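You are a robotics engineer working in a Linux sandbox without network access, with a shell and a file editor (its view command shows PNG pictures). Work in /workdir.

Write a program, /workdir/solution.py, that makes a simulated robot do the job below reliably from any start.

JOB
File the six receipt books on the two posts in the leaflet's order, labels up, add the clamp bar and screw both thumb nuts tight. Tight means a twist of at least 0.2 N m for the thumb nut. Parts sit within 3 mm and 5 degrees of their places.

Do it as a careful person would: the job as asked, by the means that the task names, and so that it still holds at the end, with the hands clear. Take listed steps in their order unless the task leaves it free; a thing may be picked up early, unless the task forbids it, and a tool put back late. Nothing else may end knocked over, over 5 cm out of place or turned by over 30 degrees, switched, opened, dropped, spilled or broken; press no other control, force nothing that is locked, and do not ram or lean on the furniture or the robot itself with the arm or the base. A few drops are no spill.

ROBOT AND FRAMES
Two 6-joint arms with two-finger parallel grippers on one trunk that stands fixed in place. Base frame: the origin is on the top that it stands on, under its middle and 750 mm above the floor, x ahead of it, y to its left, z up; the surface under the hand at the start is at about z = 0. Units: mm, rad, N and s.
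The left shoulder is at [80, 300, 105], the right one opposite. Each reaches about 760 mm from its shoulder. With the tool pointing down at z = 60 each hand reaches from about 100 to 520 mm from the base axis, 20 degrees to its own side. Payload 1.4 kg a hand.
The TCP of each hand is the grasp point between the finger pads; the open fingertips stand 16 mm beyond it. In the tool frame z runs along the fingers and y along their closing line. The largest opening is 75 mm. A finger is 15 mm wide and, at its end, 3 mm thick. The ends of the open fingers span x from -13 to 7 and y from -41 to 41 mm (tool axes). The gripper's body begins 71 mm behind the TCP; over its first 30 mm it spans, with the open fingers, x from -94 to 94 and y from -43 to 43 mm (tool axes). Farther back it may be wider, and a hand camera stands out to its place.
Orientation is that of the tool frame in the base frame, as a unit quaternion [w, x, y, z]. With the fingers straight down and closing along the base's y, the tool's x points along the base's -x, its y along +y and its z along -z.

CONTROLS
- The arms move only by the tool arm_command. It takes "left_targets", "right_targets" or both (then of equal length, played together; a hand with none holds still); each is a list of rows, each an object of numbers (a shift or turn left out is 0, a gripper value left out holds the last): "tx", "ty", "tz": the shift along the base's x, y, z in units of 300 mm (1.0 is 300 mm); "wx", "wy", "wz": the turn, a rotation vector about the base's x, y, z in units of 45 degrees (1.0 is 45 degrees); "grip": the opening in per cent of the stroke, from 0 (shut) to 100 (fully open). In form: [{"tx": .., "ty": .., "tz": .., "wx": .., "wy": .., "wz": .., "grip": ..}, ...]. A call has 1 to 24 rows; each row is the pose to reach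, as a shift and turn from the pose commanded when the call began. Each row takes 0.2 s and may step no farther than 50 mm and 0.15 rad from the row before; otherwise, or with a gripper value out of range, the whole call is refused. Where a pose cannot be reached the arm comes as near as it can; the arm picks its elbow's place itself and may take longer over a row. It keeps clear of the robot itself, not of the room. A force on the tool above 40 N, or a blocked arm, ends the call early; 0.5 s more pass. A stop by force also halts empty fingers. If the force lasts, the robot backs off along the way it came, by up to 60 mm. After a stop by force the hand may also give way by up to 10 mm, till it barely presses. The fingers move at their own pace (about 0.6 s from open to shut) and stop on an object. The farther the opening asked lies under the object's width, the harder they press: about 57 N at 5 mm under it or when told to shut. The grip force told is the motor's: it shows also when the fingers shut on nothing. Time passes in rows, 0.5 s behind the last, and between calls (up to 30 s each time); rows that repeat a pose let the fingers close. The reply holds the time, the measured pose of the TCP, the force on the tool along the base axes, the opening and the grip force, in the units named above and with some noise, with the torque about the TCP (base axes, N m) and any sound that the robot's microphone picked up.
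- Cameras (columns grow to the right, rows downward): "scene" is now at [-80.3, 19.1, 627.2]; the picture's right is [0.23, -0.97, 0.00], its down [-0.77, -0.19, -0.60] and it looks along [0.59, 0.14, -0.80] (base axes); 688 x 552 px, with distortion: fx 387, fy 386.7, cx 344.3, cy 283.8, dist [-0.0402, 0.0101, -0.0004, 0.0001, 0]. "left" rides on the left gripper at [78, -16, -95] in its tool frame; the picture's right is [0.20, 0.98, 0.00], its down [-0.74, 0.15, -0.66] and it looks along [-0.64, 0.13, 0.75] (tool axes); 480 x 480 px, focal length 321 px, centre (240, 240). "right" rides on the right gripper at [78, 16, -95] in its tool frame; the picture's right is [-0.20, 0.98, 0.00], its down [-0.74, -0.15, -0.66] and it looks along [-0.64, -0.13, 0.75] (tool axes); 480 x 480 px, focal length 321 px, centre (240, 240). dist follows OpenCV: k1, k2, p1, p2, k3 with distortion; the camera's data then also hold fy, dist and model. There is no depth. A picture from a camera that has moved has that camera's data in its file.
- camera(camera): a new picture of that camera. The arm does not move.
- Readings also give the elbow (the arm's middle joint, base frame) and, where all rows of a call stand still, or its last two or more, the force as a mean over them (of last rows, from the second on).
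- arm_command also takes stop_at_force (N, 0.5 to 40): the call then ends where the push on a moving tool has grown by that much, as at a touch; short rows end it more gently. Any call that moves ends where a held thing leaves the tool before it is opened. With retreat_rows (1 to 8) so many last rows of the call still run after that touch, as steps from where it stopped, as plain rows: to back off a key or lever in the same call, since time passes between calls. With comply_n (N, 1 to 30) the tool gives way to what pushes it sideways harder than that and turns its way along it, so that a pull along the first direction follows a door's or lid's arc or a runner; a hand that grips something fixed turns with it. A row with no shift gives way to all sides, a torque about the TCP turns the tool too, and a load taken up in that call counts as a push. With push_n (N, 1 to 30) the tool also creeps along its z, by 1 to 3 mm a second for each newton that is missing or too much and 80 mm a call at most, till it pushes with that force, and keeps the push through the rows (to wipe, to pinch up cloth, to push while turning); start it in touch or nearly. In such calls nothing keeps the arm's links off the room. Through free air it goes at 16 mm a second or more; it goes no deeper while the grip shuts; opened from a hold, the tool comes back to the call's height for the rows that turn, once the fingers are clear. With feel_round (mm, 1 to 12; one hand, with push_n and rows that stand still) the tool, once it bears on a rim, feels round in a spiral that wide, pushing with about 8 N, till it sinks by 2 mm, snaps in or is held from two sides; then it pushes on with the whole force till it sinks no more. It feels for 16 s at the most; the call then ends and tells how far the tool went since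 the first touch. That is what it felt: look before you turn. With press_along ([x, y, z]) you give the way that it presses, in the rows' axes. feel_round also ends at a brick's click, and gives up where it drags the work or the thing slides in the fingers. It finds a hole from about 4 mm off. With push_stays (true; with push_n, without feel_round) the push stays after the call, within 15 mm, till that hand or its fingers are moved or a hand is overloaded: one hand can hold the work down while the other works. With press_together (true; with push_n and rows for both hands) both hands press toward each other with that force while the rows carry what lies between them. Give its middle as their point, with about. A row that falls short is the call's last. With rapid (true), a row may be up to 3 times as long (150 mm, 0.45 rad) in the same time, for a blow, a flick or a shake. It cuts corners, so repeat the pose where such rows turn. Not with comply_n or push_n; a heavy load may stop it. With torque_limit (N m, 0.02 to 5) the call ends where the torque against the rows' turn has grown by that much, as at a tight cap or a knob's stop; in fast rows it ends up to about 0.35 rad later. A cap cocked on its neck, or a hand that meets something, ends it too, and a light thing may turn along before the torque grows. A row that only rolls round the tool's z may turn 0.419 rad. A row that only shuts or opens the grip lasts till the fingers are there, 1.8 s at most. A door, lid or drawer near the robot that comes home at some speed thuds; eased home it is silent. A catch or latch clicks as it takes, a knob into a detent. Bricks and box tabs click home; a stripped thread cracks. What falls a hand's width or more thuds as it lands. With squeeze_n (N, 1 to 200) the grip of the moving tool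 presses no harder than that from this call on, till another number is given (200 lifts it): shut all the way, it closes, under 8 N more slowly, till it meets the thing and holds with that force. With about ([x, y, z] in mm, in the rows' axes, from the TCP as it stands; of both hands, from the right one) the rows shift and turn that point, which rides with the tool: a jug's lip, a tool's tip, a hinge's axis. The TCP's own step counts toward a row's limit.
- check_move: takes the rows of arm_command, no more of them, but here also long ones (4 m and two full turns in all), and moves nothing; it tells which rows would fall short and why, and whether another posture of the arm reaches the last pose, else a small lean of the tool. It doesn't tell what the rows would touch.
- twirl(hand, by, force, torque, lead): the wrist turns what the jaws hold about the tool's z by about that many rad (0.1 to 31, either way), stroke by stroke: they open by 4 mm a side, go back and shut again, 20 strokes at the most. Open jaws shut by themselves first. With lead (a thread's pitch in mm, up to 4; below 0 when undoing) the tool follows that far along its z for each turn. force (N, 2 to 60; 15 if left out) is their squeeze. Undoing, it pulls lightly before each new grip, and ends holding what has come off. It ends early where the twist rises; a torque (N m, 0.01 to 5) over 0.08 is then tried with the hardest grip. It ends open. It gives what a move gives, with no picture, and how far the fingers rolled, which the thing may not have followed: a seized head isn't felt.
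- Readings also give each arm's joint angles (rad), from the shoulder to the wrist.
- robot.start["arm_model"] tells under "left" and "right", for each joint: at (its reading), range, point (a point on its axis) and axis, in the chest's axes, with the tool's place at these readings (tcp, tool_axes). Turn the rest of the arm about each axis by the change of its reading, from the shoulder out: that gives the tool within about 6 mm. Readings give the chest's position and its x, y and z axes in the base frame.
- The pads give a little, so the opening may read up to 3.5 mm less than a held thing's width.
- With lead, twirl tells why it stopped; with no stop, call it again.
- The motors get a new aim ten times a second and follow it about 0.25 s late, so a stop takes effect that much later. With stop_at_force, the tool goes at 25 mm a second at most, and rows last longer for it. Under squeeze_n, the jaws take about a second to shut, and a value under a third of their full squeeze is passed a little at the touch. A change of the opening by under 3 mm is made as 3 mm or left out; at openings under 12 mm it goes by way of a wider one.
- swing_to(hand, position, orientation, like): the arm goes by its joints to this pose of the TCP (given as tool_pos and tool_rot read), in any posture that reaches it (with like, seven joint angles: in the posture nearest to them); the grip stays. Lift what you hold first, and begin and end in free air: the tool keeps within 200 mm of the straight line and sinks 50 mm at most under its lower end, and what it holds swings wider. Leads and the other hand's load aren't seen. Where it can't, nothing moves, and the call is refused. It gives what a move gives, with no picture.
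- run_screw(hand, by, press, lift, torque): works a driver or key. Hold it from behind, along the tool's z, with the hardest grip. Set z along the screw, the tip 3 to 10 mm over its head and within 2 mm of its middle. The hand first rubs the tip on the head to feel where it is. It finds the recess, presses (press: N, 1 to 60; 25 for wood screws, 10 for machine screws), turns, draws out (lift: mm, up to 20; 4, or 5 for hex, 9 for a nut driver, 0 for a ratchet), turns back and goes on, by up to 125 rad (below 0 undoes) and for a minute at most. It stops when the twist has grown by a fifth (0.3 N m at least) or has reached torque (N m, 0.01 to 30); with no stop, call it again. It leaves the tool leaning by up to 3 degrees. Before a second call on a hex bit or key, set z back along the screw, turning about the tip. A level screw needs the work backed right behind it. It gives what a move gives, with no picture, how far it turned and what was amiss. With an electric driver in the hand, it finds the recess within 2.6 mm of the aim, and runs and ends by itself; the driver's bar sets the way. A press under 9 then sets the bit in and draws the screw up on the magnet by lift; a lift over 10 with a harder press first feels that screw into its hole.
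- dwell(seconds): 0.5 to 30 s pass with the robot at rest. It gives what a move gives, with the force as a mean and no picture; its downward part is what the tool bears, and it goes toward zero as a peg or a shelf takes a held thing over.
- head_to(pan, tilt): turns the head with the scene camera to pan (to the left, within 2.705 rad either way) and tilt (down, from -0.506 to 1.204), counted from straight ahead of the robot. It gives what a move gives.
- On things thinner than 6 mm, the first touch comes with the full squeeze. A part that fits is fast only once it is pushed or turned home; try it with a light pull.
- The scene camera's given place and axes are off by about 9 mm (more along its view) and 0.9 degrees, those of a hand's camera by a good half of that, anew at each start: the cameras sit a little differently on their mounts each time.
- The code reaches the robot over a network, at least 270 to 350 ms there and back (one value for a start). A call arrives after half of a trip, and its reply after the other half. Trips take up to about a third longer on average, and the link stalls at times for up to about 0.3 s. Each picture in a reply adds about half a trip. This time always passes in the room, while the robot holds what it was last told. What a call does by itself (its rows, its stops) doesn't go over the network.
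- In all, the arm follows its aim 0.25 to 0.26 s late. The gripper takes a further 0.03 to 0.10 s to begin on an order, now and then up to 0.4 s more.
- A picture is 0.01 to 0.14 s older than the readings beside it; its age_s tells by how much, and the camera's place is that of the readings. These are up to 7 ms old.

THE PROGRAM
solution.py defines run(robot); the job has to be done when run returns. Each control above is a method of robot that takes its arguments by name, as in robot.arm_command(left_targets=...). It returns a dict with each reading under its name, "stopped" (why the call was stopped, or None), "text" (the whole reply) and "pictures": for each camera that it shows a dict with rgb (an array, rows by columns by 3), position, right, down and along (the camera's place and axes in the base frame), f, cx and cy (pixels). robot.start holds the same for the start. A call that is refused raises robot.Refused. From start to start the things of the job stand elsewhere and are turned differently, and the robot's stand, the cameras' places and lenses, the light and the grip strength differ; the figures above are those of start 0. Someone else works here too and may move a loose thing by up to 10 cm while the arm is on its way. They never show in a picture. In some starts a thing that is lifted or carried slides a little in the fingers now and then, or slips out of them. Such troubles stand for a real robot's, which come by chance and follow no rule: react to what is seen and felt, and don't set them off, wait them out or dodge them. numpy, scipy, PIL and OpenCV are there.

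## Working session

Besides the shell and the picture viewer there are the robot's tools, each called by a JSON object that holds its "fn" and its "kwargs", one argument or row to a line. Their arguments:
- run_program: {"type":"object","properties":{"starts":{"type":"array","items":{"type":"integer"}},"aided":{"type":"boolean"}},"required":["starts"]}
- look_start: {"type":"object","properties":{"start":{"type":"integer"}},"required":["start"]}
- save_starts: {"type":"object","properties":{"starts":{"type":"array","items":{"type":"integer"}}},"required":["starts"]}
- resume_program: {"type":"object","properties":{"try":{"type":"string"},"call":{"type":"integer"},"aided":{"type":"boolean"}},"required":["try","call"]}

Start 0 reads:
time: 0.0
left_tool_pos: [397.3, 296.4, 110.0]
left_tool_rot: [-0.011, 0.0, 1.0, -0.003]
left_wrist_force: [0.4, -0.9, -0.7]
left_ft_torque: [0.0, -0.02, -0.01]
left_opening: 75.1
left_grasp_force: 0.0
left_joint angles: [0.007, 0.45, 0.0, 1.335, 1.379, 1.566, 0.007]
left_elbow: [195.0, 299.0, 343.1]
right_tool_pos: [398.4, -297.0, 117.7]
right_tool_rot: [-0.016, 0.001, 1.0, 0.002]
right_wrist_force: [-0.4, -0.1, -0.3]
right_ft_torque: [0.01, -0.02, 0.04]
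right_opening: 75.1
right_grasp_force: 0.0
right_joint angles: [0.005, 0.464, 0.0, 1.286, 1.422, 1.567, 0.007]
right_elbow: [198.0, -299.0, 341.0]
chest position: [0.0, -0.0, 105.1]
chest axes: [[1.0, 0.0, 0.0], [0.0, 1.0, 0.0], [0.0, 0.0, 1.0]]
head pan, tilt: [0.236, 0.922]
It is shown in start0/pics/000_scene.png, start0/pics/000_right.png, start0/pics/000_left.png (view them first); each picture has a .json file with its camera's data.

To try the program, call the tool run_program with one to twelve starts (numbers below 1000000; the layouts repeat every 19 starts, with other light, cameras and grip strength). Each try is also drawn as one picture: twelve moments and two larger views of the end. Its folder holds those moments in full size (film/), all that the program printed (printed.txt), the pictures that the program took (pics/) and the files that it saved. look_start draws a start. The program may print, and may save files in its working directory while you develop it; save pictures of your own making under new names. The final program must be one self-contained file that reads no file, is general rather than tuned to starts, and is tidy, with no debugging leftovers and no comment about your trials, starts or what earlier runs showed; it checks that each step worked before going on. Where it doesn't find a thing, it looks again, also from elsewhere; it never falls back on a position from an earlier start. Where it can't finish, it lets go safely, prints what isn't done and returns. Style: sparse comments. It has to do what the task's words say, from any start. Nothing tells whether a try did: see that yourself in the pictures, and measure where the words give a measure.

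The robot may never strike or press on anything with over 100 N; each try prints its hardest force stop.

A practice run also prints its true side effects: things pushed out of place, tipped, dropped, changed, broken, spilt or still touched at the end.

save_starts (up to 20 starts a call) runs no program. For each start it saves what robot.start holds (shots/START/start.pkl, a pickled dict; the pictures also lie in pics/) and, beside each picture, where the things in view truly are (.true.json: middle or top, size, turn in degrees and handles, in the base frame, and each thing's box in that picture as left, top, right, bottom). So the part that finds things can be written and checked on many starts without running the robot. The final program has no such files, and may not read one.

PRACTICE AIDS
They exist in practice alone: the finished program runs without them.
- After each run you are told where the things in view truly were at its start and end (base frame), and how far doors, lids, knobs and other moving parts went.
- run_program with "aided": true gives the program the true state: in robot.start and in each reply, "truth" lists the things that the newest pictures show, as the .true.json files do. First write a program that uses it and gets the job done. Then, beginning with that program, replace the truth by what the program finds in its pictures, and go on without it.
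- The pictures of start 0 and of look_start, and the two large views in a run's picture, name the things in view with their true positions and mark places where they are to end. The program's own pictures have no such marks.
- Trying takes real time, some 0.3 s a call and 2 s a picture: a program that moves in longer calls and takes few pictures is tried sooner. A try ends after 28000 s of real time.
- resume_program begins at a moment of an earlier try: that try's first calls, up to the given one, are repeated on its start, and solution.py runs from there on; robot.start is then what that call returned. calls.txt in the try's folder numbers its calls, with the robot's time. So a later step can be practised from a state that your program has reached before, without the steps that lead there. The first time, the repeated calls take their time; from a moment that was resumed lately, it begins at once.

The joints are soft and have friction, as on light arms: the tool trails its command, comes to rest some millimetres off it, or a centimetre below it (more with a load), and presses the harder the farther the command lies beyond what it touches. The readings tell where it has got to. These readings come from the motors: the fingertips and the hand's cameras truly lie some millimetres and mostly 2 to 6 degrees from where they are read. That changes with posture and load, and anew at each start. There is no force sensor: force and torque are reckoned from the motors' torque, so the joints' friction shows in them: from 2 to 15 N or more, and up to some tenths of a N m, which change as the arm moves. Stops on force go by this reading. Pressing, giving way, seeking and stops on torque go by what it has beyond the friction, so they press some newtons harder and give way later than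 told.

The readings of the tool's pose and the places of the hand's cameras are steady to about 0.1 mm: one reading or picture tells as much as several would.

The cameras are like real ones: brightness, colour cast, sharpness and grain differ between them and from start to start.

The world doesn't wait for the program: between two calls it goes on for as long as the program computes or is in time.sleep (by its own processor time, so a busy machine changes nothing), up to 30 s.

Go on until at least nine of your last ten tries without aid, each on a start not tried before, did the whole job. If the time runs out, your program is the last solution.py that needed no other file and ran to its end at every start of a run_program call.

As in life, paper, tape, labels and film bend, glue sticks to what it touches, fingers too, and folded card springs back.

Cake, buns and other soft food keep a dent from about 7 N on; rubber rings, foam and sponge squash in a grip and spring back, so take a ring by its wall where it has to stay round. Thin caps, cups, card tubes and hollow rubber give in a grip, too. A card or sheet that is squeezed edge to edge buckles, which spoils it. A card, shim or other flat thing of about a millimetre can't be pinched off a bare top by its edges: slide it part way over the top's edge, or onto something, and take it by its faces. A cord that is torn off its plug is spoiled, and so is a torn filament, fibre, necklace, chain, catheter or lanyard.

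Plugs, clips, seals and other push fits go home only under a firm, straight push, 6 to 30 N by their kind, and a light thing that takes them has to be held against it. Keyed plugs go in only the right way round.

```bash
cd /workdir; ls -laR . | head -50; cat start0/pics/*.json; nproc; python3 -c "import cv2, numpy, scipy; print(cv2.__version__, numpy.__version__, scipy.__version__)"
```

```text
.:
total 16
drwxr-xr-x  4 agent agent 4096 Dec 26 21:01 .
drwxr-xr-x 22 root  root  4096 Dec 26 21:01 ..
drwxr-xr-x  2 agent agent 4096 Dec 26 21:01 pics
drwxr-xr-x  3 agent agent 4096 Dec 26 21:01 start0

./pics:
total 8
drwxr-xr-x 2 agent agent 4096 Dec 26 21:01 .
drwxr-xr-x 4 agent agent 4096 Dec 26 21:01 ..

./start0:
total 12
drwxr-xr-x 3 agent agent 4096 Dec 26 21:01 .
drwxr-xr-x 4 agent agent 4096 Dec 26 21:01 ..
drwxr-xr-x 2 agent agent 4096 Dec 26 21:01 pics

./start0/pics:
total 1136
drwxr-xr-x 2 agent agent   4096 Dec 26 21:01 .
drwxr-xr-x 3 agent agent   4096 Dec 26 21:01 ..
-rw-r--r-- 1 agent agent    195 Jan  1  1970 000_left.json
-rw-r--r-- 1 agent agent 254672 Jan  1  1970 000_left.png
-rw-r--r-- 1 agent agent    196 Jan  1  1970 000_right.json
-rw-r--r-- 1 agent agent 309341 Jan  1  1970 000_right.png
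-rw-r--r-- 1 agent agent    273 Jan  1  1970 000_scene.json
-rw-r--r-- 1 agent agent 569810 Jan  1  1970 000_scene.png
{"position": [322.5, 281.8, 206.4], "right": [-0.2027, 0.9793, -0.0006], "down": [0.7529, 0.1562, 0.6393], "along": [0.6262, 0.129, -0.7689], "f": 321.2, "cx": 240.0, "cy": 240.0, "age_s": 0.025}{"position": [323.0, -280.4, 214.8], "right": [0.205, 0.9788, -0.0036], "down": [0.7577, -0.1564, 0.6335], "along": [0.6196, -0.1326, -0.7737], "f": 321.2, "cx": 240.0, "cy": 240.0, "age_s": 0.05}{"position": [-80.3, 19.1, 627.2], "right": [0.2333, -0.9724, 0.0], "down": [-0.7749, -0.1859, -0.6041], "along": [0.5874, 0.1409, -0.7969], "f": 387.0, "cx": 344.3, "cy": 283.8, "fy": 386.7, "dist": [-0.0402, 0.0101, -0.0004, 0.0001, 0], "model": "radial", "age_s": 0.046}2
4.12.0 2.3.5 1.16.1
```

View /workdir/start0/pics/000_scene.png

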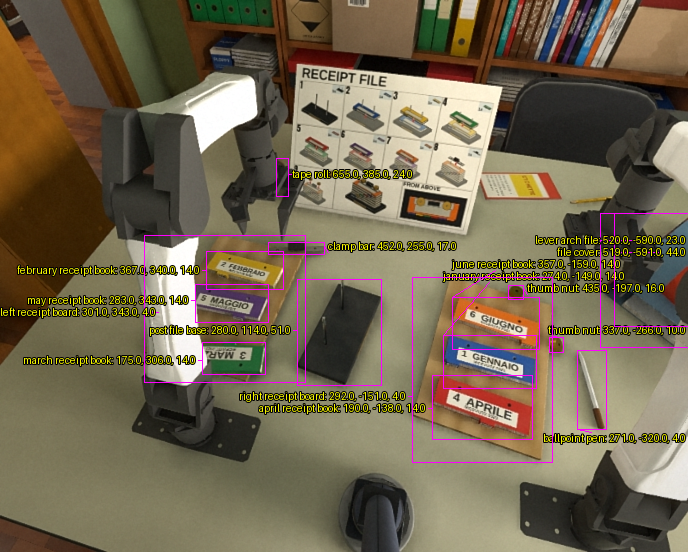

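View /workdir/start0/pics/000_left.png

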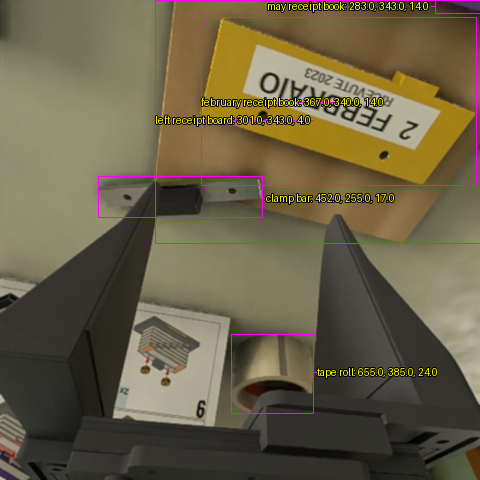

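View /workdir/start0/pics/000_right.png

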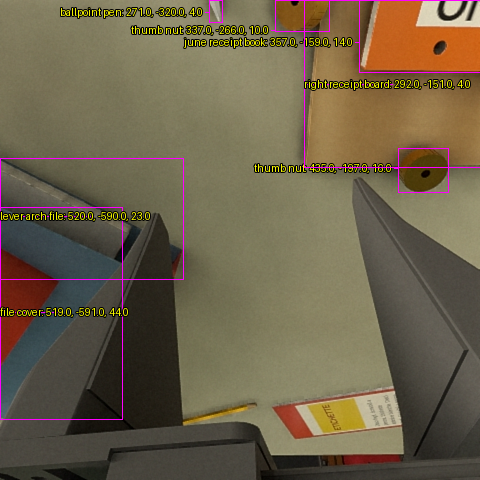

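{"fn": "save_starts", "kwargs": {
  "starts": [0,1,2,3,4,5,6,7,8,9,10,11,12,13,14,15,16,17,18]
}}

```text
shots/0: start.pkl, pics/000_scene.true.json, pics/000_right.true.json, pics/000_left.true.json
shots/1: start.pkl, pics/000_scene.true.json, pics/000_right.true.json, pics/000_left.true.json
shots/2: start.pkl, pics/000_scene.true.json, pics/000_right.true.json, pics/000_left.true.json
shots/3: start.pkl, pics/000_scene.true.json, pics/000_right.true.json, pics/000_left.true.json
shots/4: start.pkl, pics/000_scene.true.json, pics/000_right.true.json, pics/000_left.true.json
shots/5: start.pkl, pics/000_scene.true.json, pics/000_right.true.json, pics/000_left.true.json
shots/6: start.pkl, pics/000_scene.true.json, pics/000_right.true.json, pics/000_left.true.json
shots/7: start.pkl, pics/000_scene.true.json, pics/000_right.true.json, pics/000_left.true.json
shots/8: start.pkl, pics/000_scene.true.json, pics/000_right.true.json, pics/000_left.true.json
shots/9: start.pkl, pics/000_scene.true.json, pics/000_right.true.json, pics/000_left.true.json
shots/10: start.pkl, pics/000_scene.true.json, pics/000_right.true.json, pics/000_left.true.json
shots/11: start.pkl, pics/000_scene.true.json, pics/000_right.true.json, pics/000_left.true.json
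shots/12: start.pkl, pics/000_scene.true.json, pics/000_right.true.json, pics/000_left.true.json
shots/13: start.pkl, pics/000_scene.true.json, pics/000_right.true.json, pics/000_left.true.json
shots/14: start.pkl, pics/000_scene.true.json, pics/000_right.true.json, pics/000_left.true.json
shots/15: start.pkl, pics/000_scene.true.json, pics/000_right.true.json, pics/000_left.true.json
shots/16: start.pkl, pics/000_scene.true.json, pics/000_right.true.json, pics/000_left.true.json
shots/17: start.pkl, pics/000_scene.true.json, pics/000_right.true.json, pics/000_left.true.json
shots/18: start.pkl, pics/000_scene.true.json, pics/000_right.true.json, pics/000_left.true.json
```

{"fn": "look_start", "kwargs": {
  "start": 1
}}

```text
time: 0.0
left_tool_pos: [397.0, 297.0, 110.2]
left_tool_rot: [-0.013, -0.001, 1.0, -0.002]
left_wrist_force: [0.8, -0.9, 0.0]
left_ft_torque: [-0.03, 0.02, 0.01]
left_opening: 75.0
left_grasp_force: 0.1
left_joint angles: [0.007, 0.45, 0.0, 1.333, 1.384, 1.567, 0.007]
left_elbow: [195.0, 299.0, 343.0]
right_tool_pos: [396.6, -296.7, 118.7]
right_tool_rot: [-0.02, 0.0, 1.0, 0.003]
right_wrist_force: [0.2, -0.1, -0.4]
right_ft_torque: [0.04, -0.01, 0.01]
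right_opening: 75.0
right_grasp_force: 0.1
right_joint angles: [0.007, 0.466, 0.0, 1.281, 1.435, 1.566, 0.007]
right_elbow: [198.0, -298.9, 341.0]
chest position: [0.1, 0.1, 105.1]
chest axes: [[1.0, 0.0, 0.0], [0.0, 1.0, 0.0], [0.0, 0.0, 1.0]]
head pan, tilt: [0.112, 0.81]
pictures: runs/002_start1/pics/000_scene.png, runs/002_start1/pics/000_right.png, runs/002_start1/pics/000_left.png
```

```bash
cd /workdir; ls shots/0 shots/0/pics; cat shots/0/pics/000_scene.true.json; echo; python3 -c "
import pickle
d=pickle.load(open('shots/0/start.pkl','rb'))
for k,v in d.items():
    if k=='pictures':
        for c,p in v.items(): print(c,{a:(b if a!='rgb' else b.shape) for a,b in p.items()})
    else: print(k,repr(v))
"
```

```text
shots/0:
pics
start.pkl

shots/0/pics:
000_left.json
000_left.png
000_left.true.json
000_right.json
000_right.png
000_right.true.json
000_scene.json
000_scene.png
000_scene.true.json
{"time_s": 0.0, "things": [{"name": "post file base", "centre": [280.0, 114.0, 51.0], "size": [190.0, 90.0, 103.0], "yaw": -8.0, "tilt": 0, "foot_top_z": [0.0, 103.0], "box": [297, 279, 381, 385]}, {"name": "january receipt book", "centre": [274.0, -149.0, 14.0], "size": [150.0, 53.0, 12.0], "yaw": -95.0, "tilt": 0, "foot_top_z": [8.0, 20.0], "box": [443, 335, 536, 388]}, {"name": "february receipt book", "centre": [367.0, 340.0, 14.0], "size": [150.0, 53.0, 12.0], "yaw": -94.0, "tilt": 0, "foot_top_z": [8.0, 20.0], "box": [206, 251, 283, 289]}, {"name": "march receipt book", "centre": [175.0, 306.0, 14.0], "size": [150.0, 53.0, 12.0], "yaw": 102.0, "tilt": 0, "foot_top_z": [8.0, 20.0], "box": [202, 342, 265, 374]}, {"name": "april receipt book", "centre": [190.0, -138.0, 14.0], "size": [150.0, 53.0, 12.0], "yaw": -98.0, "tilt": 0, "foot_top_z": [8.0, 20.0], "box": [432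, 375, 532, 439]}, {"name": "may receipt book", "centre": [283.0, 343.0, 14.0], "size": [150.0, 53.0, 12.0], "yaw": -89.0, "tilt": 0, "foot_top_z": [8.0, 20.0], "box": [195, 284, 268, 322]}, {"name": "june receipt book", "centre": [357.0, -159.0, 14.0], "size": [150.0, 53.0, 12.0], "yaw": -99.0, "tilt": 0, "foot_top_z": [8.0, 20.0], "box": [452, 297, 539, 349]}, {"name": "clamp bar", "centre": [452.0, 255.0, 17.0], "size": [120.0, 18.0, 20.0], "yaw": -69.0, "tilt": 13, "foot_top_z": [0.0, 34.0], "box": [268, 242, 324, 254]}, {"name": "thumb nut", "centre": [337.0, -266.0, 10.0], "size": [25.0, 25.0, 15.0], "yaw": -176.0, "tilt": 43, "foot_top_z": [-7.0, 27.0], "box": [549, 337, 563, 352]}, {"name": "thumb nut", "centre": [435.0, -197.0, 16.0], "size": [25.0, 25.0, 15.0], "yaw": -151.0, "tilt": 0, "foot_top_z": [8.0, 23.0], "box": [508, 285, 523, 299]}, {"name": "left receipt board", "centre": [301.0, 343.0, 4.0], "size": [200.0, 300.0, 8.0], "yaw": -92.0, "tilt": 0, "foot_top_z": [0.0, 8.0], "box": [144, 235, 305, 382]}, {"name": "ballpoint pen", "centre": [271.0, -320.0, 4.0], "size": [139.0, 8.0, 9.0], "yaw": -172.0, "tilt": 30, "foot_top_z": [-2.0, 10.0], "box": [577, 350, 606, 429]}, {"name": "right receipt board", "centre": [292.0, -151.0, 4.0], "size": [200.0, 300.0, 8.0], "yaw": -97.0, "tilt": 0, "foot_top_z": [0.0, 8.0], "box": [412, 277, 552, 462]}, {"name": "tape roll", "centre": [655.0, 385.0, 24.0], "size": [92.0, 88.0, 48.0], "yaw": 180.0, "tilt": 0, "foot_top_z": [0.0, 48.0], "box": [276, 158, 288, 196]}, {"name": "file cover", "centre": [519.0, -591.0, 44.0], "handles": [[427.0, -693.0, 45.0]], "moves": "turns", "axis": [-0.74, 0.67, 0.0], "pivot": [614.0, -486.0, 44.0], "now": -0.0, "shut_open": [0.0, 178.0], "box": [614, 213, 707, 326]}, {"name": "lever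 arch file", "centre": [520.0, -590.0, 23.0], "size": [330.0, 285.0, 45.0], "yaw": 138.0, "tilt": 0, "foot_top_z": [0.0, 45.0], "box": [600, 213, 692, 347]}]}
stopped None
text 'time: 0.0\nleft_tool_pos: [397.3, 296.4, 110.0]\nleft_tool_rot: [-0.011, 0.0, 1.0, -0.003]\nleft_wrist_force: [0.4, -0.9, -0.7]\nleft_ft_torque: [0.0, -0.02, -0.01]\nleft_opening: 75.1\nleft_grasp_force: 0.0\nleft_joint angles: [0.007, 0.45, 0.0, 1.335, 1.379, 1.566, 0.007]\nleft_elbow: [195.0, 299.0, 343.1]\nright_tool_pos: [398.4, -297.0, 117.7]\nright_tool_rot: [-0.016, 0.001, 1.0, 0.002]\nright_wrist_force: [-0.4, -0.1, -0.3]\nright_ft_torque: [0.01, -0.02, 0.04]\nright_opening: 75.1\nright_grasp_force: 0.0\nright_joint angles: [0.005, 0.464, 0.0, 1.286, 1.422, 1.567, 0.007]\nright_elbow: [198.0, -299.0, 341.0]\nchest position: [0.0, -0.0, 105.1]\nchest axes: [[1.0, 0.0, 0.0], [0.0, 1.0, 0.0], [0.0, 0.0, 1.0]]\nhead pan, tilt: [0.236, 0.922]'
time 0.0
left_tool_pos [397.3, 296.4, 110.0]
left_tool_rot [-0.011, 0.0, 1.0, -0.003]
left_wrist_force [0.4, -0.9, -0.7]
left_ft_torque [0.0, -0.02, -0.01]
left_opening 75.1
left_grasp_force 0.0
left_joint angles [0.007, 0.45, 0.0, 1.335, 1.379, 1.566, 0.007]
left_elbow [195.0, 299.0, 343.1]
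right_tool_pos [398.4, -297.0, 117.7]
right_tool_rot [-0.016, 0.001, 1.0, 0.002]
right_wrist_force [-0.4, -0.1, -0.3]
right_ft_torque [0.01, -0.02, 0.04]
right_opening 75.1
right_grasp_force 0.0
right_joint angles [0.005, 0.464, 0.0, 1.286, 1.422, 1.567, 0.007]
right_elbow [198.0, -299.0, 341.0]
chest position [0.0, -0.0, 105.1]
chest axes [[1.0, 0.0, 0.0], [0.0, 1.0, 0.0], [0.0, 0.0, 1.0]]
head pan, tilt [0.236, 0.922]
scene {'position': array([-80.3,  19.1, 627.2]), 'right': array([ 0.2333, -0.9724,  0.    ]), 'down': array([-0.7749, -0.1859, -0.6041]), 'along': array([ 0.5874,  0.1409, -0.7969]), 'f': 387.0, 'cx': 344.3, 'cy': 283.8, 'fy': 386.7, 'dist': array([-0.0402,  0.0101, -0.0004,  0.0001,  0.    ]), 'model': 'radial', 'age_s': 0.046, 'rgb': (552, 688, 3)}
right {'position': array([ 323. , -280.4,  214.8]), 'right': array([ 0.205 ,  0.9788, -0.0036]), 'down': array([ 0.7577, -0.1564,  0.6335]), 'along': array([ 0.6196, -0.1326, -0.7737]), 'f': 321.2, 'cx': 240.0, 'cy': 240.0, 'age_s': 0.05, 'rgb': (480, 480, 3)}
left {'position': array([322.5, 281.8, 206.4]), 'right': array([-2.027e-01,  9.793e-01, -6.000e-04]), 'down': array([0.7529, 0.1562, 0.6393]), 'along': array([ 0.6262,  0.129 , -0.7689]), 'f': 321.2, 'cx': 240.0, 'cy': 240.0, 'age_s': 0.025, 'rgb': (480, 480, 3)}
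arm_model {'left': {'at': [0.00698, 0.44995, 0.0, 1.3357, 1.37881, 1.56556, 0.00716], 'range': [[-2.58309, 3.01942], [-1.53589, 2.05949], [0.0, 0.0], [0.03491, 3.05433], [-1.53589, 1.53589], [0.03491, 3.10669], [-2.05949, 2.05949]], 'point': [[60.0, 300.0, -40.9], [80.0, 299.8, 0.0], [80.0, 299.8, 0.0], [194.8, 299.0, 237.8], [446.9, 297.3, 244.2], [484.7, 297.0, 169.3], [444.4, 297.1, 134.9]], 'axis': [[0.0, 0.0, -1.0], [0.007, 1.0, 0.0], [0.0, 0.0, 0.0], [0.007, 1.0, 0.0], [0.007, 1.0, 0.0], [0.9997, -0.007, -0.0229], [0.0229, 0.005, 0.9997]], 'slides': [False, False, False, False, False, False, False], 'tcp': [397.4, 296.5, 4.9], 'tool_axes': [[-0.9997, -0.0001, 0.0229], [-0.0002, 1.0, -0.005], [-0.0229, -0.005, -0.9997]]}, 'right': {'at': [0.00593, 0.46373, 0.0, 1.28648, 1.42227, 1.56713, 0.0075], 'range': [[-2.58309, 3.01942], [-1.53589, 2.05949], [0.0, 0.0], [0.03491, 3.05433], [-1.53589, 1.53589], [0.03491, 3.10669], [-2.05949, 2.05949]], 'point': [[60.0, -300.0, -40.9], [80.0, -299.9, 0.0], [80.0, -299.9, 0.0], [198.1, -299.2, 236.2], [449.9, -297.7, 251.4], [487.0, -297.5, 176.3], [446.5, -297.6, 142.2]], 'axis': [[0.0, 0.0, 1.0], [-0.0059, 1.0, 0.0], [0.0, 0.0, 0.0], [-0.0059, 1.0, 0.0], [-0.0059, 1.0, 0.0], [-0.9995, -0.0059, 0.0309], [-0.031, 0.0034, -0.9995]], 'slides': [False, False, False, False, False, False, False], 'tcp': [398.4, -297.1, 12.6], 'tool_axes': [[-0.9995, 0.0016, 0.031], [0.0017, 1.0, 0.0034], [-0.031, 0.0034, -0.9995]]}}
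```

View /workdir/runs/002_start1/pics/000_scene.png

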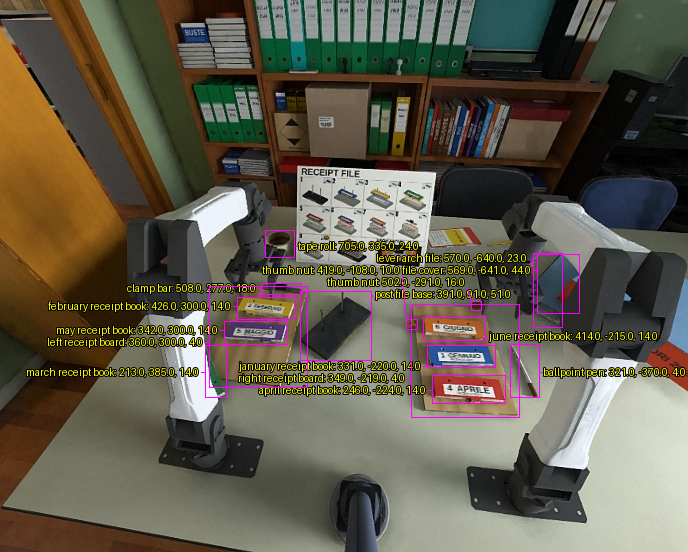

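```bash
cd /workdir; python3 -c "
import json,pickle
for s in range(19):
    seen={}
    for c in ['scene','left','right']:
        d=json.load(open(f'shots/{s}/pics/000_{c}.true.json'))
        for t in d['things']:
            k=(t['name'],tuple(t['centre']))
            seen[k]=t
    st=pickle.load(open(f'shots/{s}/start.pkl','rb'))
    print('---',s,st['head pan, tilt'] if 'head pan, tilt' in st else st['text'].split('\n')[-1], st['left_tool_pos'],st['right_tool_pos'])
    for k,t in sorted(seen.items()):
        if 'size' in t: print('  ',t['name'][:14].ljust(14),t['centre'],t['yaw'],t['tilt'],t['foot_top_z'])
"
python3 -c "
import cv2,numpy as np
for g in range(5):
    ims=[cv2.imread(f'/workdir/shots/{s}/pics/000_scene.png') for s in range(4*g,min(19,4*g+4))]
    while len(ims)<4: ims.append(ims[0]*0)
    cv2.imwrite(f'/workdir/pics/m{g}.png',np.vstack([np.hstack(ims[:2]),np.hstack(ims[2:])]))
"
```

```text
--- 0 [0.236, 0.922] [397.3, 296.4, 110.0] [398.4, -297.0, 117.7]
   april receipt  [190.0, -138.0, 14.0] -98.0 0 [8.0, 20.0]
   ballpoint pen  [271.0, -320.0, 4.0] -172.0 30 [-2.0, 10.0]
   clamp bar      [452.0, 255.0, 17.0] -69.0 13 [0.0, 34.0]
   february recei [367.0, 340.0, 14.0] -94.0 0 [8.0, 20.0]
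   january receip [274.0, -149.0, 14.0] -95.0 0 [8.0, 20.0]
   june receipt b [357.0, -159.0, 14.0] -99.0 0 [8.0, 20.0]
   left receipt b [301.0, 343.0, 4.0] -92.0 0 [0.0, 8.0]
   lever arch fil [520.0, -590.0, 23.0] 138.0 0 [0.0, 45.0]
   march receipt  [175.0, 306.0, 14.0] 102.0 0 [8.0, 20.0]
   may receipt bo [283.0, 343.0, 14.0] -89.0 0 [8.0, 20.0]
   post file base [280.0, 114.0, 51.0] -8.0 0 [0.0, 103.0]
   right receipt  [292.0, -151.0, 4.0] -97.0 0 [0.0, 8.0]
   tape roll      [655.0, 385.0, 24.0] 180.0 0 [0.0, 48.0]
   thumb nut      [337.0, -266.0, 10.0] -176.0 43 [-7.0, 27.0]
   thumb nut      [435.0, -197.0, 16.0] -151.0 0 [8.0, 23.0]
--- 1 [0.112, 0.81] [397.0, 297.0, 110.2] [396.6, -296.7, 118.7]
   april receipt  [246.0, -224.0, 14.0] -88.0 0 [8.0, 20.0]
   ballpoint pen  [321.0, -370.0, 4.0] -172.0 30 [-2.0, 10.0]
   clamp bar      [508.0, 277.0, 18.0] -93.0 0 [8.0, 28.0]
   february recei [426.0, 300.0, 14.0] -92.0 0 [8.0, 20.0]
   january receip [331.0, -220.0, 14.0] -85.0 0 [8.0, 20.0]
   june receipt b [414.0, -215.0, 14.0] -89.0 0 [8.0, 20.0]
   left receipt b [360.0, 300.0, 4.0] -90.0 0 [0.0, 8.0]
   lever arch fil [570.0, -640.0, 23.0] 138.0 0 [0.0, 45.0]
   march receipt  [213.0, 385.0, 14.0] -138.0 0 [8.0, 20.0]
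   may receipt bo [342.0, 300.0, 14.0] -87.0 0 [8.0, 20.0]
   post file base [391.0, 91.0, 51.0] -32.0 0 [0.0, 103.0]
   right receipt  [349.0, -219.0, 4.0] -87.0 0 [0.0, 8.0]
   tape roll      [705.0, 335.0, 24.0] 180.0 0 [0.0, 48.0]
   thumb nut      [419.0, -108.0, 10.0] 125.0 48 [-7.0, 28.0]
   thumb nut      [502.0, -291.0, 16.0] -28.0 0 [8.0, 23.0]
--- 2 [0.056, 1.002] [397.4, 296.7, 103.2] [397.9, -296.6, 119.2]
   april receipt  [242.0, -153.0, 14.0] -96.0 0 [8.0, 20.0]
   ballpoint pen  [271.0, -320.0, 4.0] -172.0 30 [-2.0, 10.0]
   clamp bar      [455.0, 309.0, 16.0] 79.0 16 [0.0, 32.0]
   february recei [361.0, 340.0, 14.0] -89.0 0 [8.0, 20.0]
   january receip [327.0, -161.0, 14.0] -93.0 0 [8.0, 20.0]
   june receipt b [408.0, -262.0, 14.0] -92.0 0 [8.0, 20.0]
   left receipt b [296.0, 337.0, 4.0] -87.0 0 [0.0, 8.0]
   lever arch fil [520.0, -590.0, 23.0] 138.0 0 [0.0, 45.0]
   march receipt  [167.0, 286.0, 14.0] 104.0 0 [8.0, 20.0]
   may receipt bo [277.0, 336.0, 14.0] -84.0 0 [8.0, 20.0]
   post file base [354.0, 143.0, 51.0] 164.0 0 [0.0, 103.0]
   right receipt  [344.0, -162.0, 4.0] -95.0 0 [0.0, 8.0]
   tape roll      [655.0, 385.0, 24.0] 180.0 0 [0.0, 48.0]
   thumb nut      [467.0, -75.0, 16.0] 42.0 0 [8.0, 23.0]
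   thumb nut      [468.0, -224.0, 16.0] 162.0 0 [8.0, 23.0]
--- 3 [0.045, 0.977] [398.5, 296.6, 101.8] [398.0, -296.8, 115.8]
   april receipt  [223.0, -182.0, 14.0] -89.0 0 [8.0, 20.0]
   ballpoint pen  [271.0, -320.0, 4.0] -172.0 30 [-2.0, 10.0]
   clamp bar      [442.0, 358.0, 18.0] -92.0 0 [8.0, 28.0]
   february recei [378.0, 361.0, 14.0] -94.0 0 [8.0, 20.0]
   january receip [308.0, -179.0, 14.0] -86.0 0 [8.0, 20.0]
   june receipt b [391.0, -177.0, 14.0] -90.0 0 [8.0, 20.0]
   left receipt b [312.0, 363.0, 4.0] -92.0 0 [0.0, 8.0]
   march receipt  [179.0, 276.0, 14.0] 107.0 0 [8.0, 20.0]
   may receipt bo [294.0, 364.0, 14.0] -89.0 0 [8.0, 20.0]
   post file base [363.0, 140.0, 51.0] 160.0 0 [0.0, 103.0]
   receipt file l [675.0, 107.0, 133.0] -91.0 0 [0.0, 265.0]
   right receipt  [325.0, -179.0, 4.0] -88.0 0 [0.0, 8.0]
   tape roll      [655.0, 385.0, 24.0] 180.0 0 [0.0, 48.0]
   thumb nut      [448.0, -118.0, 16.0] 85.0 0 [8.0, 23.0]
   thumb nut      [468.0, -273.0, 16.0] -93.0 0 [8.0, 23.0]
--- 4 [0.009, 1.03] [395.4, 296.7, 110.2] [397.6, -296.8, 118.3]
   april receipt  [222.0, -271.0, 14.0] -93.0 0 [8.0, 20.0]
   ballpoint pen  [271.0, -420.0, 4.0] -172.0 30 [-2.0, 10.0]
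   clamp bar      [457.0, 264.0, 17.0] 40.0 8 [0.0, 33.0]
   february recei [362.0, 253.0, 14.0] -96.0 0 [8.0, 20.0]
   january receip [307.0, -274.0, 14.0] -90.0 0 [8.0, 20.0]
   june receipt b [390.0, -277.0, 14.0] -94.0 0 [8.0, 20.0]
   label packet   [795.0, -320.0, 2.0] -166.0 0 [0.0, 4.0]
   left receipt b [296.0, 258.0, 4.0] -94.0 0 [0.0, 8.0]
   march receipt  [169.0, 231.0, 14.0] 93.0 0 [8.0, 20.0]
   may receipt bo [278.0, 259.0, 14.0] -91.0 0 [8.0, 20.0]
   post file base [333.0, -30.0, 51.0] -112.0 0 [0.0, 103.0]
   receipt file l [645.0, 8.0, 133.0] -88.0 0 [0.0, 265.0]
   right receipt  [324.0, -274.0, 4.0] -92.0 0 [0.0, 8.0]
   tape roll      [655.0, 285.0, 24.0] 180.0 0 [0.0, 48.0]
   thumb nut      [457.0, -267.0, 16.0] -175.0 0 [8.0, 23.0]
   thumb nut      [462.0, -172.0, 11.0] 173.0 54 [-7.0, 29.0]
--- 5 [-0.047, 0.949] [396.2, 297.0, 109.3] [397.7, -296.4, 117.3]
   april receipt  [252.0, -290.0, 14.0] -94.0 0 [8.0, 20.0]
   ballpoint pen  [321.0, -470.0, 4.0] -172.0 30 [-2.0, 10.0]
   clamp bar      [518.0, 180.0, 18.0] -90.0 0 [8.0, 28.0]
   february recei [435.0, 209.0, 14.0] -90.0 0 [8.0, 20.0]
   january receip [337.0, -295.0, 14.0] -91.0 0 [8.0, 20.0]
   june receipt b [419.0, -300.0, 14.0] -95.0 0 [8.0, 20.0]
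   left receipt b [370.0, 206.0, 4.0] -88.0 0 [0.0, 8.0]
   march receipt  [215.0, 262.0, 14.0] -63.0 9 [-1.0, 28.0]
   may receipt bo [340.0, 222.0, 14.0] 104.0 0 [8.0, 20.0]
   post file base [349.0, -61.0, 51.0] -107.0 0 [0.0, 103.0]
   receipt file l [740.0, -45.0, 133.0] -90.0 0 [0.0, 265.0]
   right receipt  [354.0, -296.0, 4.0] -93.0 0 [0.0, 8.0]
   tape roll      [705.0, 235.0, 24.0] 180.0 0 [0.0, 48.0]
   thumb nut      [405.0, -428.0, 8.0] 157.0 0 [0.0, 15.0]
   thumb nut      [491.0, -212.0, 16.0] 4.0 0 [8.0, 23.0]
--- 6 [-0.199, 0.827] [397.6, 296.5, 109.5] [396.9, -296.6, 118.5]
   april receipt  [256.0, -324.0, 14.0] -82.0 0 [8.0, 20.0]
   ballpoint pen  [321.0, -470.0, 4.0] -172.0 30 [-2.0, 10.0]
   clamp bar      [481.0, 184.0, 18.0] -92.0 0 [8.0, 28.0]
   february recei [416.0, 187.0, 14.0] -94.0 0 [8.0, 20.0]
   january receip [339.0, -310.0, 14.0] -79.0 0 [8.0, 20.0]
   june receipt b [421.0, -297.0, 14.0] -83.0 0 [8.0, 20.0]
   left receipt b [351.0, 189.0, 4.0] -92.0 0 [0.0, 8.0]
   march receipt  [256.0, 232.0, 14.0] 92.0 0 [8.0, 20.0]
   may receipt bo [332.0, 190.0, 14.0] -89.0 0 [8.0, 20.0]
   post file base [448.0, -25.0, 51.0] 19.0 0 [0.0, 103.0]
   receipt file l [690.0, -38.0, 133.0] -91.0 0 [0.0, 265.0]
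   right receipt  [357.0, -307.0, 4.0] -81.0 0 [0.0, 8.0]
   tape roll      [705.0, 235.0, 24.0] 180.0 0 [0.0, 48.0]
   thumb nut      [511.0, -276.0, 11.0] -3.0 44 [-5.0, 26.0]
   thumb nut      [515.0, -241.0, 8.0] 155.0 0 [0.0, 15.0]
--- 7 [0.066, 0.956] [398.3, 296.4, 113.9] [394.6, -296.6, 121.4]
   april receipt  [277.0, -272.0, 14.0] -97.0 0 [8.0, 20.0]
   ballpoint pen  [321.0, -470.0, 4.0] -172.0 30 [-2.0, 10.0]
   clamp bar      [513.0, 130.0, 8.0] -109.0 99 [-2.0, 18.0]
   february recei [411.0, 181.0, 14.0] -113.0 0 [8.0, 20.0]
   january receip [362.0, -282.0, 14.0] -94.0 0 [8.0, 20.0]
   june receipt b [444.0, -291.0, 14.0] -98.0 0 [8.0, 20.0]
   left receipt b [349.0, 205.0, 4.0] -111.0 0 [0.0, 8.0]
   march receipt  [254.0, 242.0, 14.0] -110.0 0 [8.0, 20.0]
   may receipt bo [332.0, 211.0, 14.0] -108.0 0 [8.0, 20.0]
   post file base [438.0, -21.0, 51.0] 176.0 0 [0.0, 103.0]
   receipt file l [740.0, -45.0, 133.0] -90.0 0 [0.0, 265.0]
   right receipt  [379.0, -284.0, 4.0] -96.0 0 [0.0, 8.0]
   tape roll      [705.0, 235.0, 24.0] 180.0 0 [0.0, 48.0]
   thumb nut      [503.0, -332.0, 16.0] -96.0 0 [8.0, 23.0]
   thumb nut      [511.0, -263.0, 16.0] -96.0 0 [8.0, 23.0]
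--- 8 [-0.04, 1.0] [398.2, 296.1, 107.5] [397.4, -296.7, 117.4]
   april receipt  [265.0, -252.0, 14.0] -92.0 0 [8.0, 20.0]
   ballpoint pen  [321.0, -420.0, 4.0] -172.0 30 [-2.0, 10.0]
   clamp bar      [504.0, 238.0, 18.0] -87.0 0 [8.0, 28.0]
   february recei [439.0, 235.0, 14.0] -89.0 0 [8.0, 20.0]
   january receip [350.0, -253.0, 14.0] -89.0 0 [8.0, 20.0]
   june receipt b [518.0, -165.0, 14.0] 83.0 0 [8.0, 20.0]
   left receipt b [374.0, 232.0, 4.0] -87.0 0 [0.0, 8.0]
   lever arch fil [570.0, -690.0, 23.0] 138.0 0 [0.0, 45.0]
   march receipt  [230.0, 278.0, 14.0] -167.0 0 [8.0, 20.0]
   may receipt bo [356.0, 231.0, 14.0] -84.0 0 [8.0, 20.0]
   post file base [447.0, 24.0, 51.0] -176.0 0 [0.0, 103.0]
   right receipt  [367.0, -253.0, 4.0] -91.0 0 [0.0, 8.0]
   tape roll      [705.0, 285.0, 24.0] 180.0 0 [0.0, 48.0]
   thumb nut      [425.0, -163.0, 16.0] -115.0 0 [8.0, 23.0]
   thumb nut      [500.0, -331.0, 16.0] -43.0 0 [8.0, 23.0]
--- 9 [0.152, 1.0] [395.8, 296.3, 110.5] [397.6, -297.1, 118.5]
   april receipt  [226.0, -169.0, 14.0] -82.0 0 [8.0, 20.0]
   ballpoint pen  [271.0, -320.0, 4.0] -172.0 30 [-2.0, 10.0]
   clamp bar      [440.0, 350.0, 18.0] -90.0 0 [8.0, 28.0]
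   february recei [355.0, 367.0, 14.0] 101.0 0 [8.0, 20.0]
   january receip [310.0, -156.0, 14.0] -79.0 0 [8.0, 20.0]
   june receipt b [392.0, -144.0, 14.0] -83.0 0 [8.0, 20.0]
   left receipt b [310.0, 350.0, 4.0] -90.0 0 [0.0, 8.0]
   march receipt  [160.0, 254.0, 14.0] -88.0 0 [8.0, 20.0]
   may receipt bo [237.0, 317.0, 14.0] 95.0 0 [8.0, 20.0]
   post file base [318.0, 107.0, 51.0] -3.0 0 [0.0, 103.0]
   receipt file l [633.0, 108.0, 133.0] -88.0 0 [0.0, 265.0]
   right receipt  [327.0, -154.0, 4.0] -81.0 0 [0.0, 8.0]
   tape roll      [655.0, 385.0, 24.0] 180.0 0 [0.0, 48.0]
   thumb nut      [445.0, -275.0, 8.0] 33.0 0 [0.0, 15.0]
   thumb nut      [463.0, -97.0, 16.0] 84.0 0 [8.0, 23.0]
--- 10 [-0.031, 1.019] [397.8, 296.8, 106.6] [398.5, -296.4, 117.6]
   april receipt  [247.0, -279.0, 14.0] -101.0 0 [8.0, 20.0]
   ballpoint pen  [321.0, -470.0, 4.0] -172.0 30 [-2.0, 10.0]
   clamp bar      [502.0, 216.0, 18.0] -89.0 0 [8.0, 28.0]
   february recei [438.0, 215.0, 14.0] -91.0 0 [8.0, 20.0]
   january receip [331.0, -294.0, 14.0] -98.0 0 [8.0, 20.0]
   june receipt b [490.0, -367.0, 14.0] -29.0 6 [0.0, 28.0]
   left receipt b [372.0, 214.0, 4.0] -89.0 0 [0.0, 8.0]
   march receipt  [226.0, 226.0, 14.0] -62.0 0 [8.0, 20.0]
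   may receipt bo [354.0, 213.0, 14.0] -86.0 0 [8.0, 20.0]
   post file base [316.0, -24.0, 51.0] -160.0 0 [0.0, 103.0]
   receipt file l [741.0, -39.0, 133.0] -93.0 0 [0.0, 265.0]
   right receipt  [348.0, -297.0, 4.0] -100.0 0 [0.0, 8.0]
   tape roll      [705.0, 235.0, 24.0] 180.0 0 [0.0, 48.0]
   thumb nut      [497.0, -226.0, 16.0] -60.0 0 [8.0, 23.0]
   thumb nut      [511.0, -286.0, 9.0] -72.0 12 [-2.0, 20.0]
--- 11 [0.161, 1.044] [396.3, 296.5, 109.9] [397.7, -297.0, 117.9]
   april receipt  [224.0, -110.0, 14.0] -92.0 0 [8.0, 20.0]
   ballpoint pen  [321.0, -270.0, 4.0] -172.0 30 [-2.0, 10.0]
   clamp bar      [371.0, 278.0, 8.0] -1.0 99 [-2.0, 18.0]
   february recei [414.0, 401.0, 14.0] -89.0 0 [8.0, 20.0]
   january receip [309.0, -111.0, 14.0] -89.0 0 [8.0, 20.0]
   june receipt b [392.0, -112.0, 14.0] -93.0 0 [8.0, 20.0]
   left receipt b [348.0, 398.0, 4.0] -87.0 0 [0.0, 8.0]
   lever arch fil [570.0, -540.0, 23.0] 138.0 0 [0.0, 45.0]
   march receipt  [211.0, 343.0, 14.0] 178.0 0 [8.0, 20.0]
   may receipt bo [495.0, 384.0, 14.0] -92.0 0 [8.0, 20.0]
   post file base [383.0, 172.0, 51.0] -91.0 0 [0.0, 103.0]
   right receipt  [327.0, -112.0, 4.0] -91.0 0 [0.0, 8.0]
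   thumb nut      [455.0, -189.0, 16.0] 88.0 0 [8.0, 23.0]
   thumb nut      [463.0, -85.0, 16.0] 103.0 0 [8.0, 23.0]
--- 12 [0.115, 0.942] [397.1, 296.4, 109.7] [397.8, -296.5, 117.6]
   april receipt  [258.0, -220.0, 14.0] -91.0 0 [8.0, 20.0]
   ballpoint pen  [321.0, -370.0, 4.0] -172.0 30 [-2.0, 10.0]
   clamp bar      [491.0, 278.0, 15.0] -86.0 19 [0.0, 31.0]
   february recei [400.0, 308.0, 14.0] -97.0 0 [8.0, 20.0]
   january receip [343.0, -220.0, 14.0] -88.0 0 [8.0, 20.0]
   june receipt b [426.0, -220.0, 14.0] -92.0 0 [8.0, 20.0]
   left receipt b [335.0, 314.0, 4.0] -95.0 0 [0.0, 8.0]
   lever arch fil [570.0, -640.0, 23.0] 138.0 0 [0.0, 45.0]
   march receipt  [209.0, 290.0, 14.0] 108.0 0 [8.0, 20.0]
   may receipt bo [316.0, 315.0, 14.0] -92.0 0 [8.0, 20.0]
   post file base [386.0, 102.0, 51.0] 5.0 0 [0.0, 103.0]
   right receipt  [360.0, -220.0, 4.0] -90.0 0 [0.0, 8.0]
   tape roll      [705.0, 335.0, 24.0] 180.0 0 [0.0, 48.0]
   thumb nut      [412.0, -328.0, 9.0] -119.0 12 [-2.0, 20.0]
   thumb nut      [491.0, -319.0, 16.0] 117.0 0 [8.0, 23.0]
--- 13 [-0.108, 1.129] [396.4, 296.6, 110.1] [397.6, -296.7, 118.0]
   april receipt  [231.0, -333.0, 14.0] -84.0 0 [8.0, 20.0]
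   ballpoint pen  [321.0, -470.0, 4.0] -172.0 30 [-2.0, 10.0]
   clamp bar      [499.0, 102.0, 16.0] -78.0 16 [0.0, 31.0]
   february recei [486.0, 215.0, 14.0] -169.0 0 [8.0, 20.0]
   january receip [315.0, -323.0, 14.0] -81.0 0 [8.0, 20.0]
   june receipt b [398.0, -313.0, 14.0] -85.0 0 [8.0, 20.0]
   left receipt b [340.0, 207.0, 4.0] -90.0 0 [0.0, 8.0]
   march receipt  [212.0, 232.0, 14.0] -67.0 0 [8.0, 20.0]
   may receipt bo [322.0, 207.0, 14.0] -87.0 0 [8.0, 20.0]
   post file base [411.0, -81.0, 51.0] -79.0 0 [0.0, 103.0]
   receipt file l [740.0, -45.0, 133.0] -90.0 0 [0.0, 265.0]
   right receipt  [332.0, -321.0, 4.0] -83.0 0 [0.0, 8.0]
   tape roll      [705.0, 235.0, 24.0] 180.0 0 [0.0, 48.0]
   thumb nut      [457.0, -234.0, 16.0] 32.0 0 [8.0, 23.0]
   thumb nut      [489.0, -382.0, 16.0] -71.0 0 [8.0, 23.0]
--- 14 [0.175, 0.897] [398.4, 296.6, 109.6] [397.3, -297.0, 118.6]
   april receipt  [208.0, -175.0, 14.0] -94.0 0 [8.0, 20.0]
   ballpoint pen  [271.0, -320.0, 4.0] -172.0 30 [-2.0, 10.0]
   clamp bar      [425.0, 333.0, 18.0] -98.0 0 [8.0, 28.0]
   february recei [361.0, 343.0, 14.0] -100.0 0 [8.0, 20.0]
   january receip [418.0, -72.0, 12.0] -179.0 11 [0.0, 23.0]
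   june receipt b [435.0, -276.0, 14.0] -13.0 0 [8.0, 20.0]
   left receipt b [296.0, 352.0, 4.0] -98.0 0 [0.0, 8.0]
   lever arch fil [520.0, -590.0, 23.0] 138.0 0 [0.0, 45.0]
   march receipt  [172.0, 398.0, 14.0] 82.0 0 [8.0, 20.0]
   may receipt bo [278.0, 354.0, 14.0] -95.0 0 [8.0, 20.0]
   post file base [372.0, 122.0, 51.0] -12.0 0 [0.0, 103.0]
   right receipt  [310.0, -180.0, 4.0] -93.0 0 [0.0, 8.0]
   tape roll      [655.0, 385.0, 24.0] 180.0 0 [0.0, 48.0]
   thumb nut      [402.0, -137.0, 16.0] -119.0 0 [8.0, 23.0]
   thumb nut      [467.0, -204.0, 9.0] -22.0 12 [-2.0, 19.0]
--- 15 [0.037, 0.819] [396.7, 296.5, 110.1] [397.3, -297.0, 118.0]
   april receipt  [206.0, -128.0, 14.0] -93.0 0 [8.0, 20.0]
   ballpoint pen  [321.0, -270.0, 4.0] -172.0 30 [-2.0, 10.0]
   clamp bar      [508.0, 413.0, 18.0] -89.0 0 [8.0, 28.0]
   february recei [444.0, 412.0, 14.0] -91.0 0 [8.0, 20.0]
   january receip [291.0, -131.0, 14.0] -90.0 0 [8.0, 20.0]
   june receipt b [386.0, -85.0, 14.0] 101.0 0 [8.0, 20.0]
   left receipt b [378.0, 411.0, 4.0] -89.0 0 [0.0, 8.0]
   lever arch fil [570.0, -540.0, 23.0] 138.0 0 [0.0, 45.0]
   march receipt  [224.0, 340.0, 14.0] -1.0 6 [0.0, 27.0]
   may receipt bo [360.0, 410.0, 14.0] -86.0 0 [8.0, 20.0]
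   post file base [398.0, 194.0, 51.0] -161.0 0 [0.0, 103.0]
   right receipt  [309.0, -132.0, 4.0] -92.0 0 [0.0, 8.0]
   thumb nut      [464.0, -172.0, 11.0] 30.0 49 [-7.0, 28.0]
   thumb nut      [519.0, -223.0, 8.0] 118.0 0 [0.0, 15.0]
--- 16 [-0.122, 0.894] [397.4, 296.4, 108.8] [397.7, -296.9, 116.8]
   april receipt  [258.0, -320.0, 14.0] -91.0 0 [8.0, 20.0]
   ballpoint pen  [321.0, -470.0, 4.0] -172.0 30 [-2.0, 10.0]
   clamp bar      [524.0, 151.0, 16.0] -95.0 20 [0.0, 33.0]
   february recei [429.0, 198.0, 14.0] -86.0 0 [8.0, 20.0]
   january receip [343.0, -320.0, 14.0] -88.0 0 [8.0, 20.0]
   june receipt b [426.0, -320.0, 14.0] -92.0 0 [8.0, 20.0]
   left receipt b [364.0, 192.0, 4.0] -84.0 0 [0.0, 8.0]
   march receipt  [199.0, 257.0, 13.0] -61.0 8 [-1.0, 26.0]
   may receipt bo [346.0, 190.0, 14.0] -81.0 0 [8.0, 20.0]
   post file base [362.0, -75.0, 51.0] -73.0 0 [0.0, 103.0]
   receipt file l [740.0, -45.0, 133.0] -90.0 0 [0.0, 265.0]
   right receipt  [360.0, -320.0, 4.0] -90.0 0 [0.0, 8.0]
   tape roll      [705.0, 235.0, 24.0] 180.0 0 [0.0, 48.0]
   thumb nut      [421.0, -427.0, 11.0] 173.0 49 [-5.0, 27.0]
   thumb nut      [518.0, -252.0, 9.0] -15.0 12 [-2.0, 19.0]
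--- 17 [0.134, 1.047] [397.4, 296.8, 110.0] [397.1, -296.9, 118.3]
   april receipt  [258.0, -120.0, 14.0] -91.0 0 [8.0, 20.0]
   ballpoint pen  [321.0, -270.0, 4.0] -172.0 30 [-2.0, 10.0]
   clamp bar      [480.0, 378.0, 18.0] -95.0 0 [8.0, 28.0]
   february recei [416.0, 384.0, 14.0] -97.0 0 [8.0, 20.0]
   january receip [343.0, -120.0, 14.0] -88.0 0 [8.0, 20.0]
   june receipt b [435.0, -179.0, 14.0] 102.0 0 [8.0, 20.0]
   left receipt b [351.0, 391.0, 4.0] -95.0 0 [0.0, 8.0]
   lever arch fil [570.0, -540.0, 23.0] 138.0 0 [0.0, 45.0]
   march receipt  [243.0, 350.0, 14.0] -93.0 0 [8.0, 20.0]
   may receipt bo [333.0, 392.0, 14.0] -92.0 0 [8.0, 20.0]
   post file base [366.0, 180.0, 51.0] -162.0 0 [0.0, 103.0]
   right receipt  [360.0, -120.0, 4.0] -90.0 0 [0.0, 8.0]
   thumb nut      [482.0, -12.0, 9.0] -9.0 11 [-2.0, 19.0]
   thumb nut      [523.0, -78.0, 12.0] -94.0 90 [-5.0, 28.0]
--- 18 [0.225, 0.929] [398.4, 296.5, 108.8] [396.7, -296.5, 118.1]
   april receipt  [224.0, -112.0, 14.0] -94.0 0 [8.0, 20.0]
   ballpoint pen  [321.0, -270.0, 4.0] -172.0 30 [-2.0, 10.0]
   clamp bar      [518.0, 391.0, 18.0] -99.0 0 [8.0, 28.0]
   february recei [455.0, 401.0, 14.0] -101.0 0 [8.0, 20.0]
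   january receip [308.0, -117.0, 14.0] -91.0 0 [8.0, 20.0]
   june receipt b [448.0, -120.0, 14.0] 42.0 0 [8.0, 20.0]
   left receipt b [390.0, 412.0, 4.0] -99.0 0 [0.0, 8.0]
   lever arch fil [570.0, -540.0, 23.0] 138.0 0 [0.0, 45.0]
   march receipt  [249.0, 451.0, 14.0] -43.0 0 [8.0, 20.0]
   may receipt bo [372.0, 415.0, 14.0] -96.0 0 [8.0, 20.0]
   post file base [409.0, 187.0, 51.0] 160.0 0 [0.0, 103.0]
   right receipt  [326.0, -118.0, 4.0] -93.0 0 [0.0, 8.0]
   thumb nut      [479.0, -11.0, 8.0] -130.0 0 [0.0, 15.0]
   thumb nut      [516.0, -223.0, 8.0] -32.0 0 [0.0, 15.0]
```

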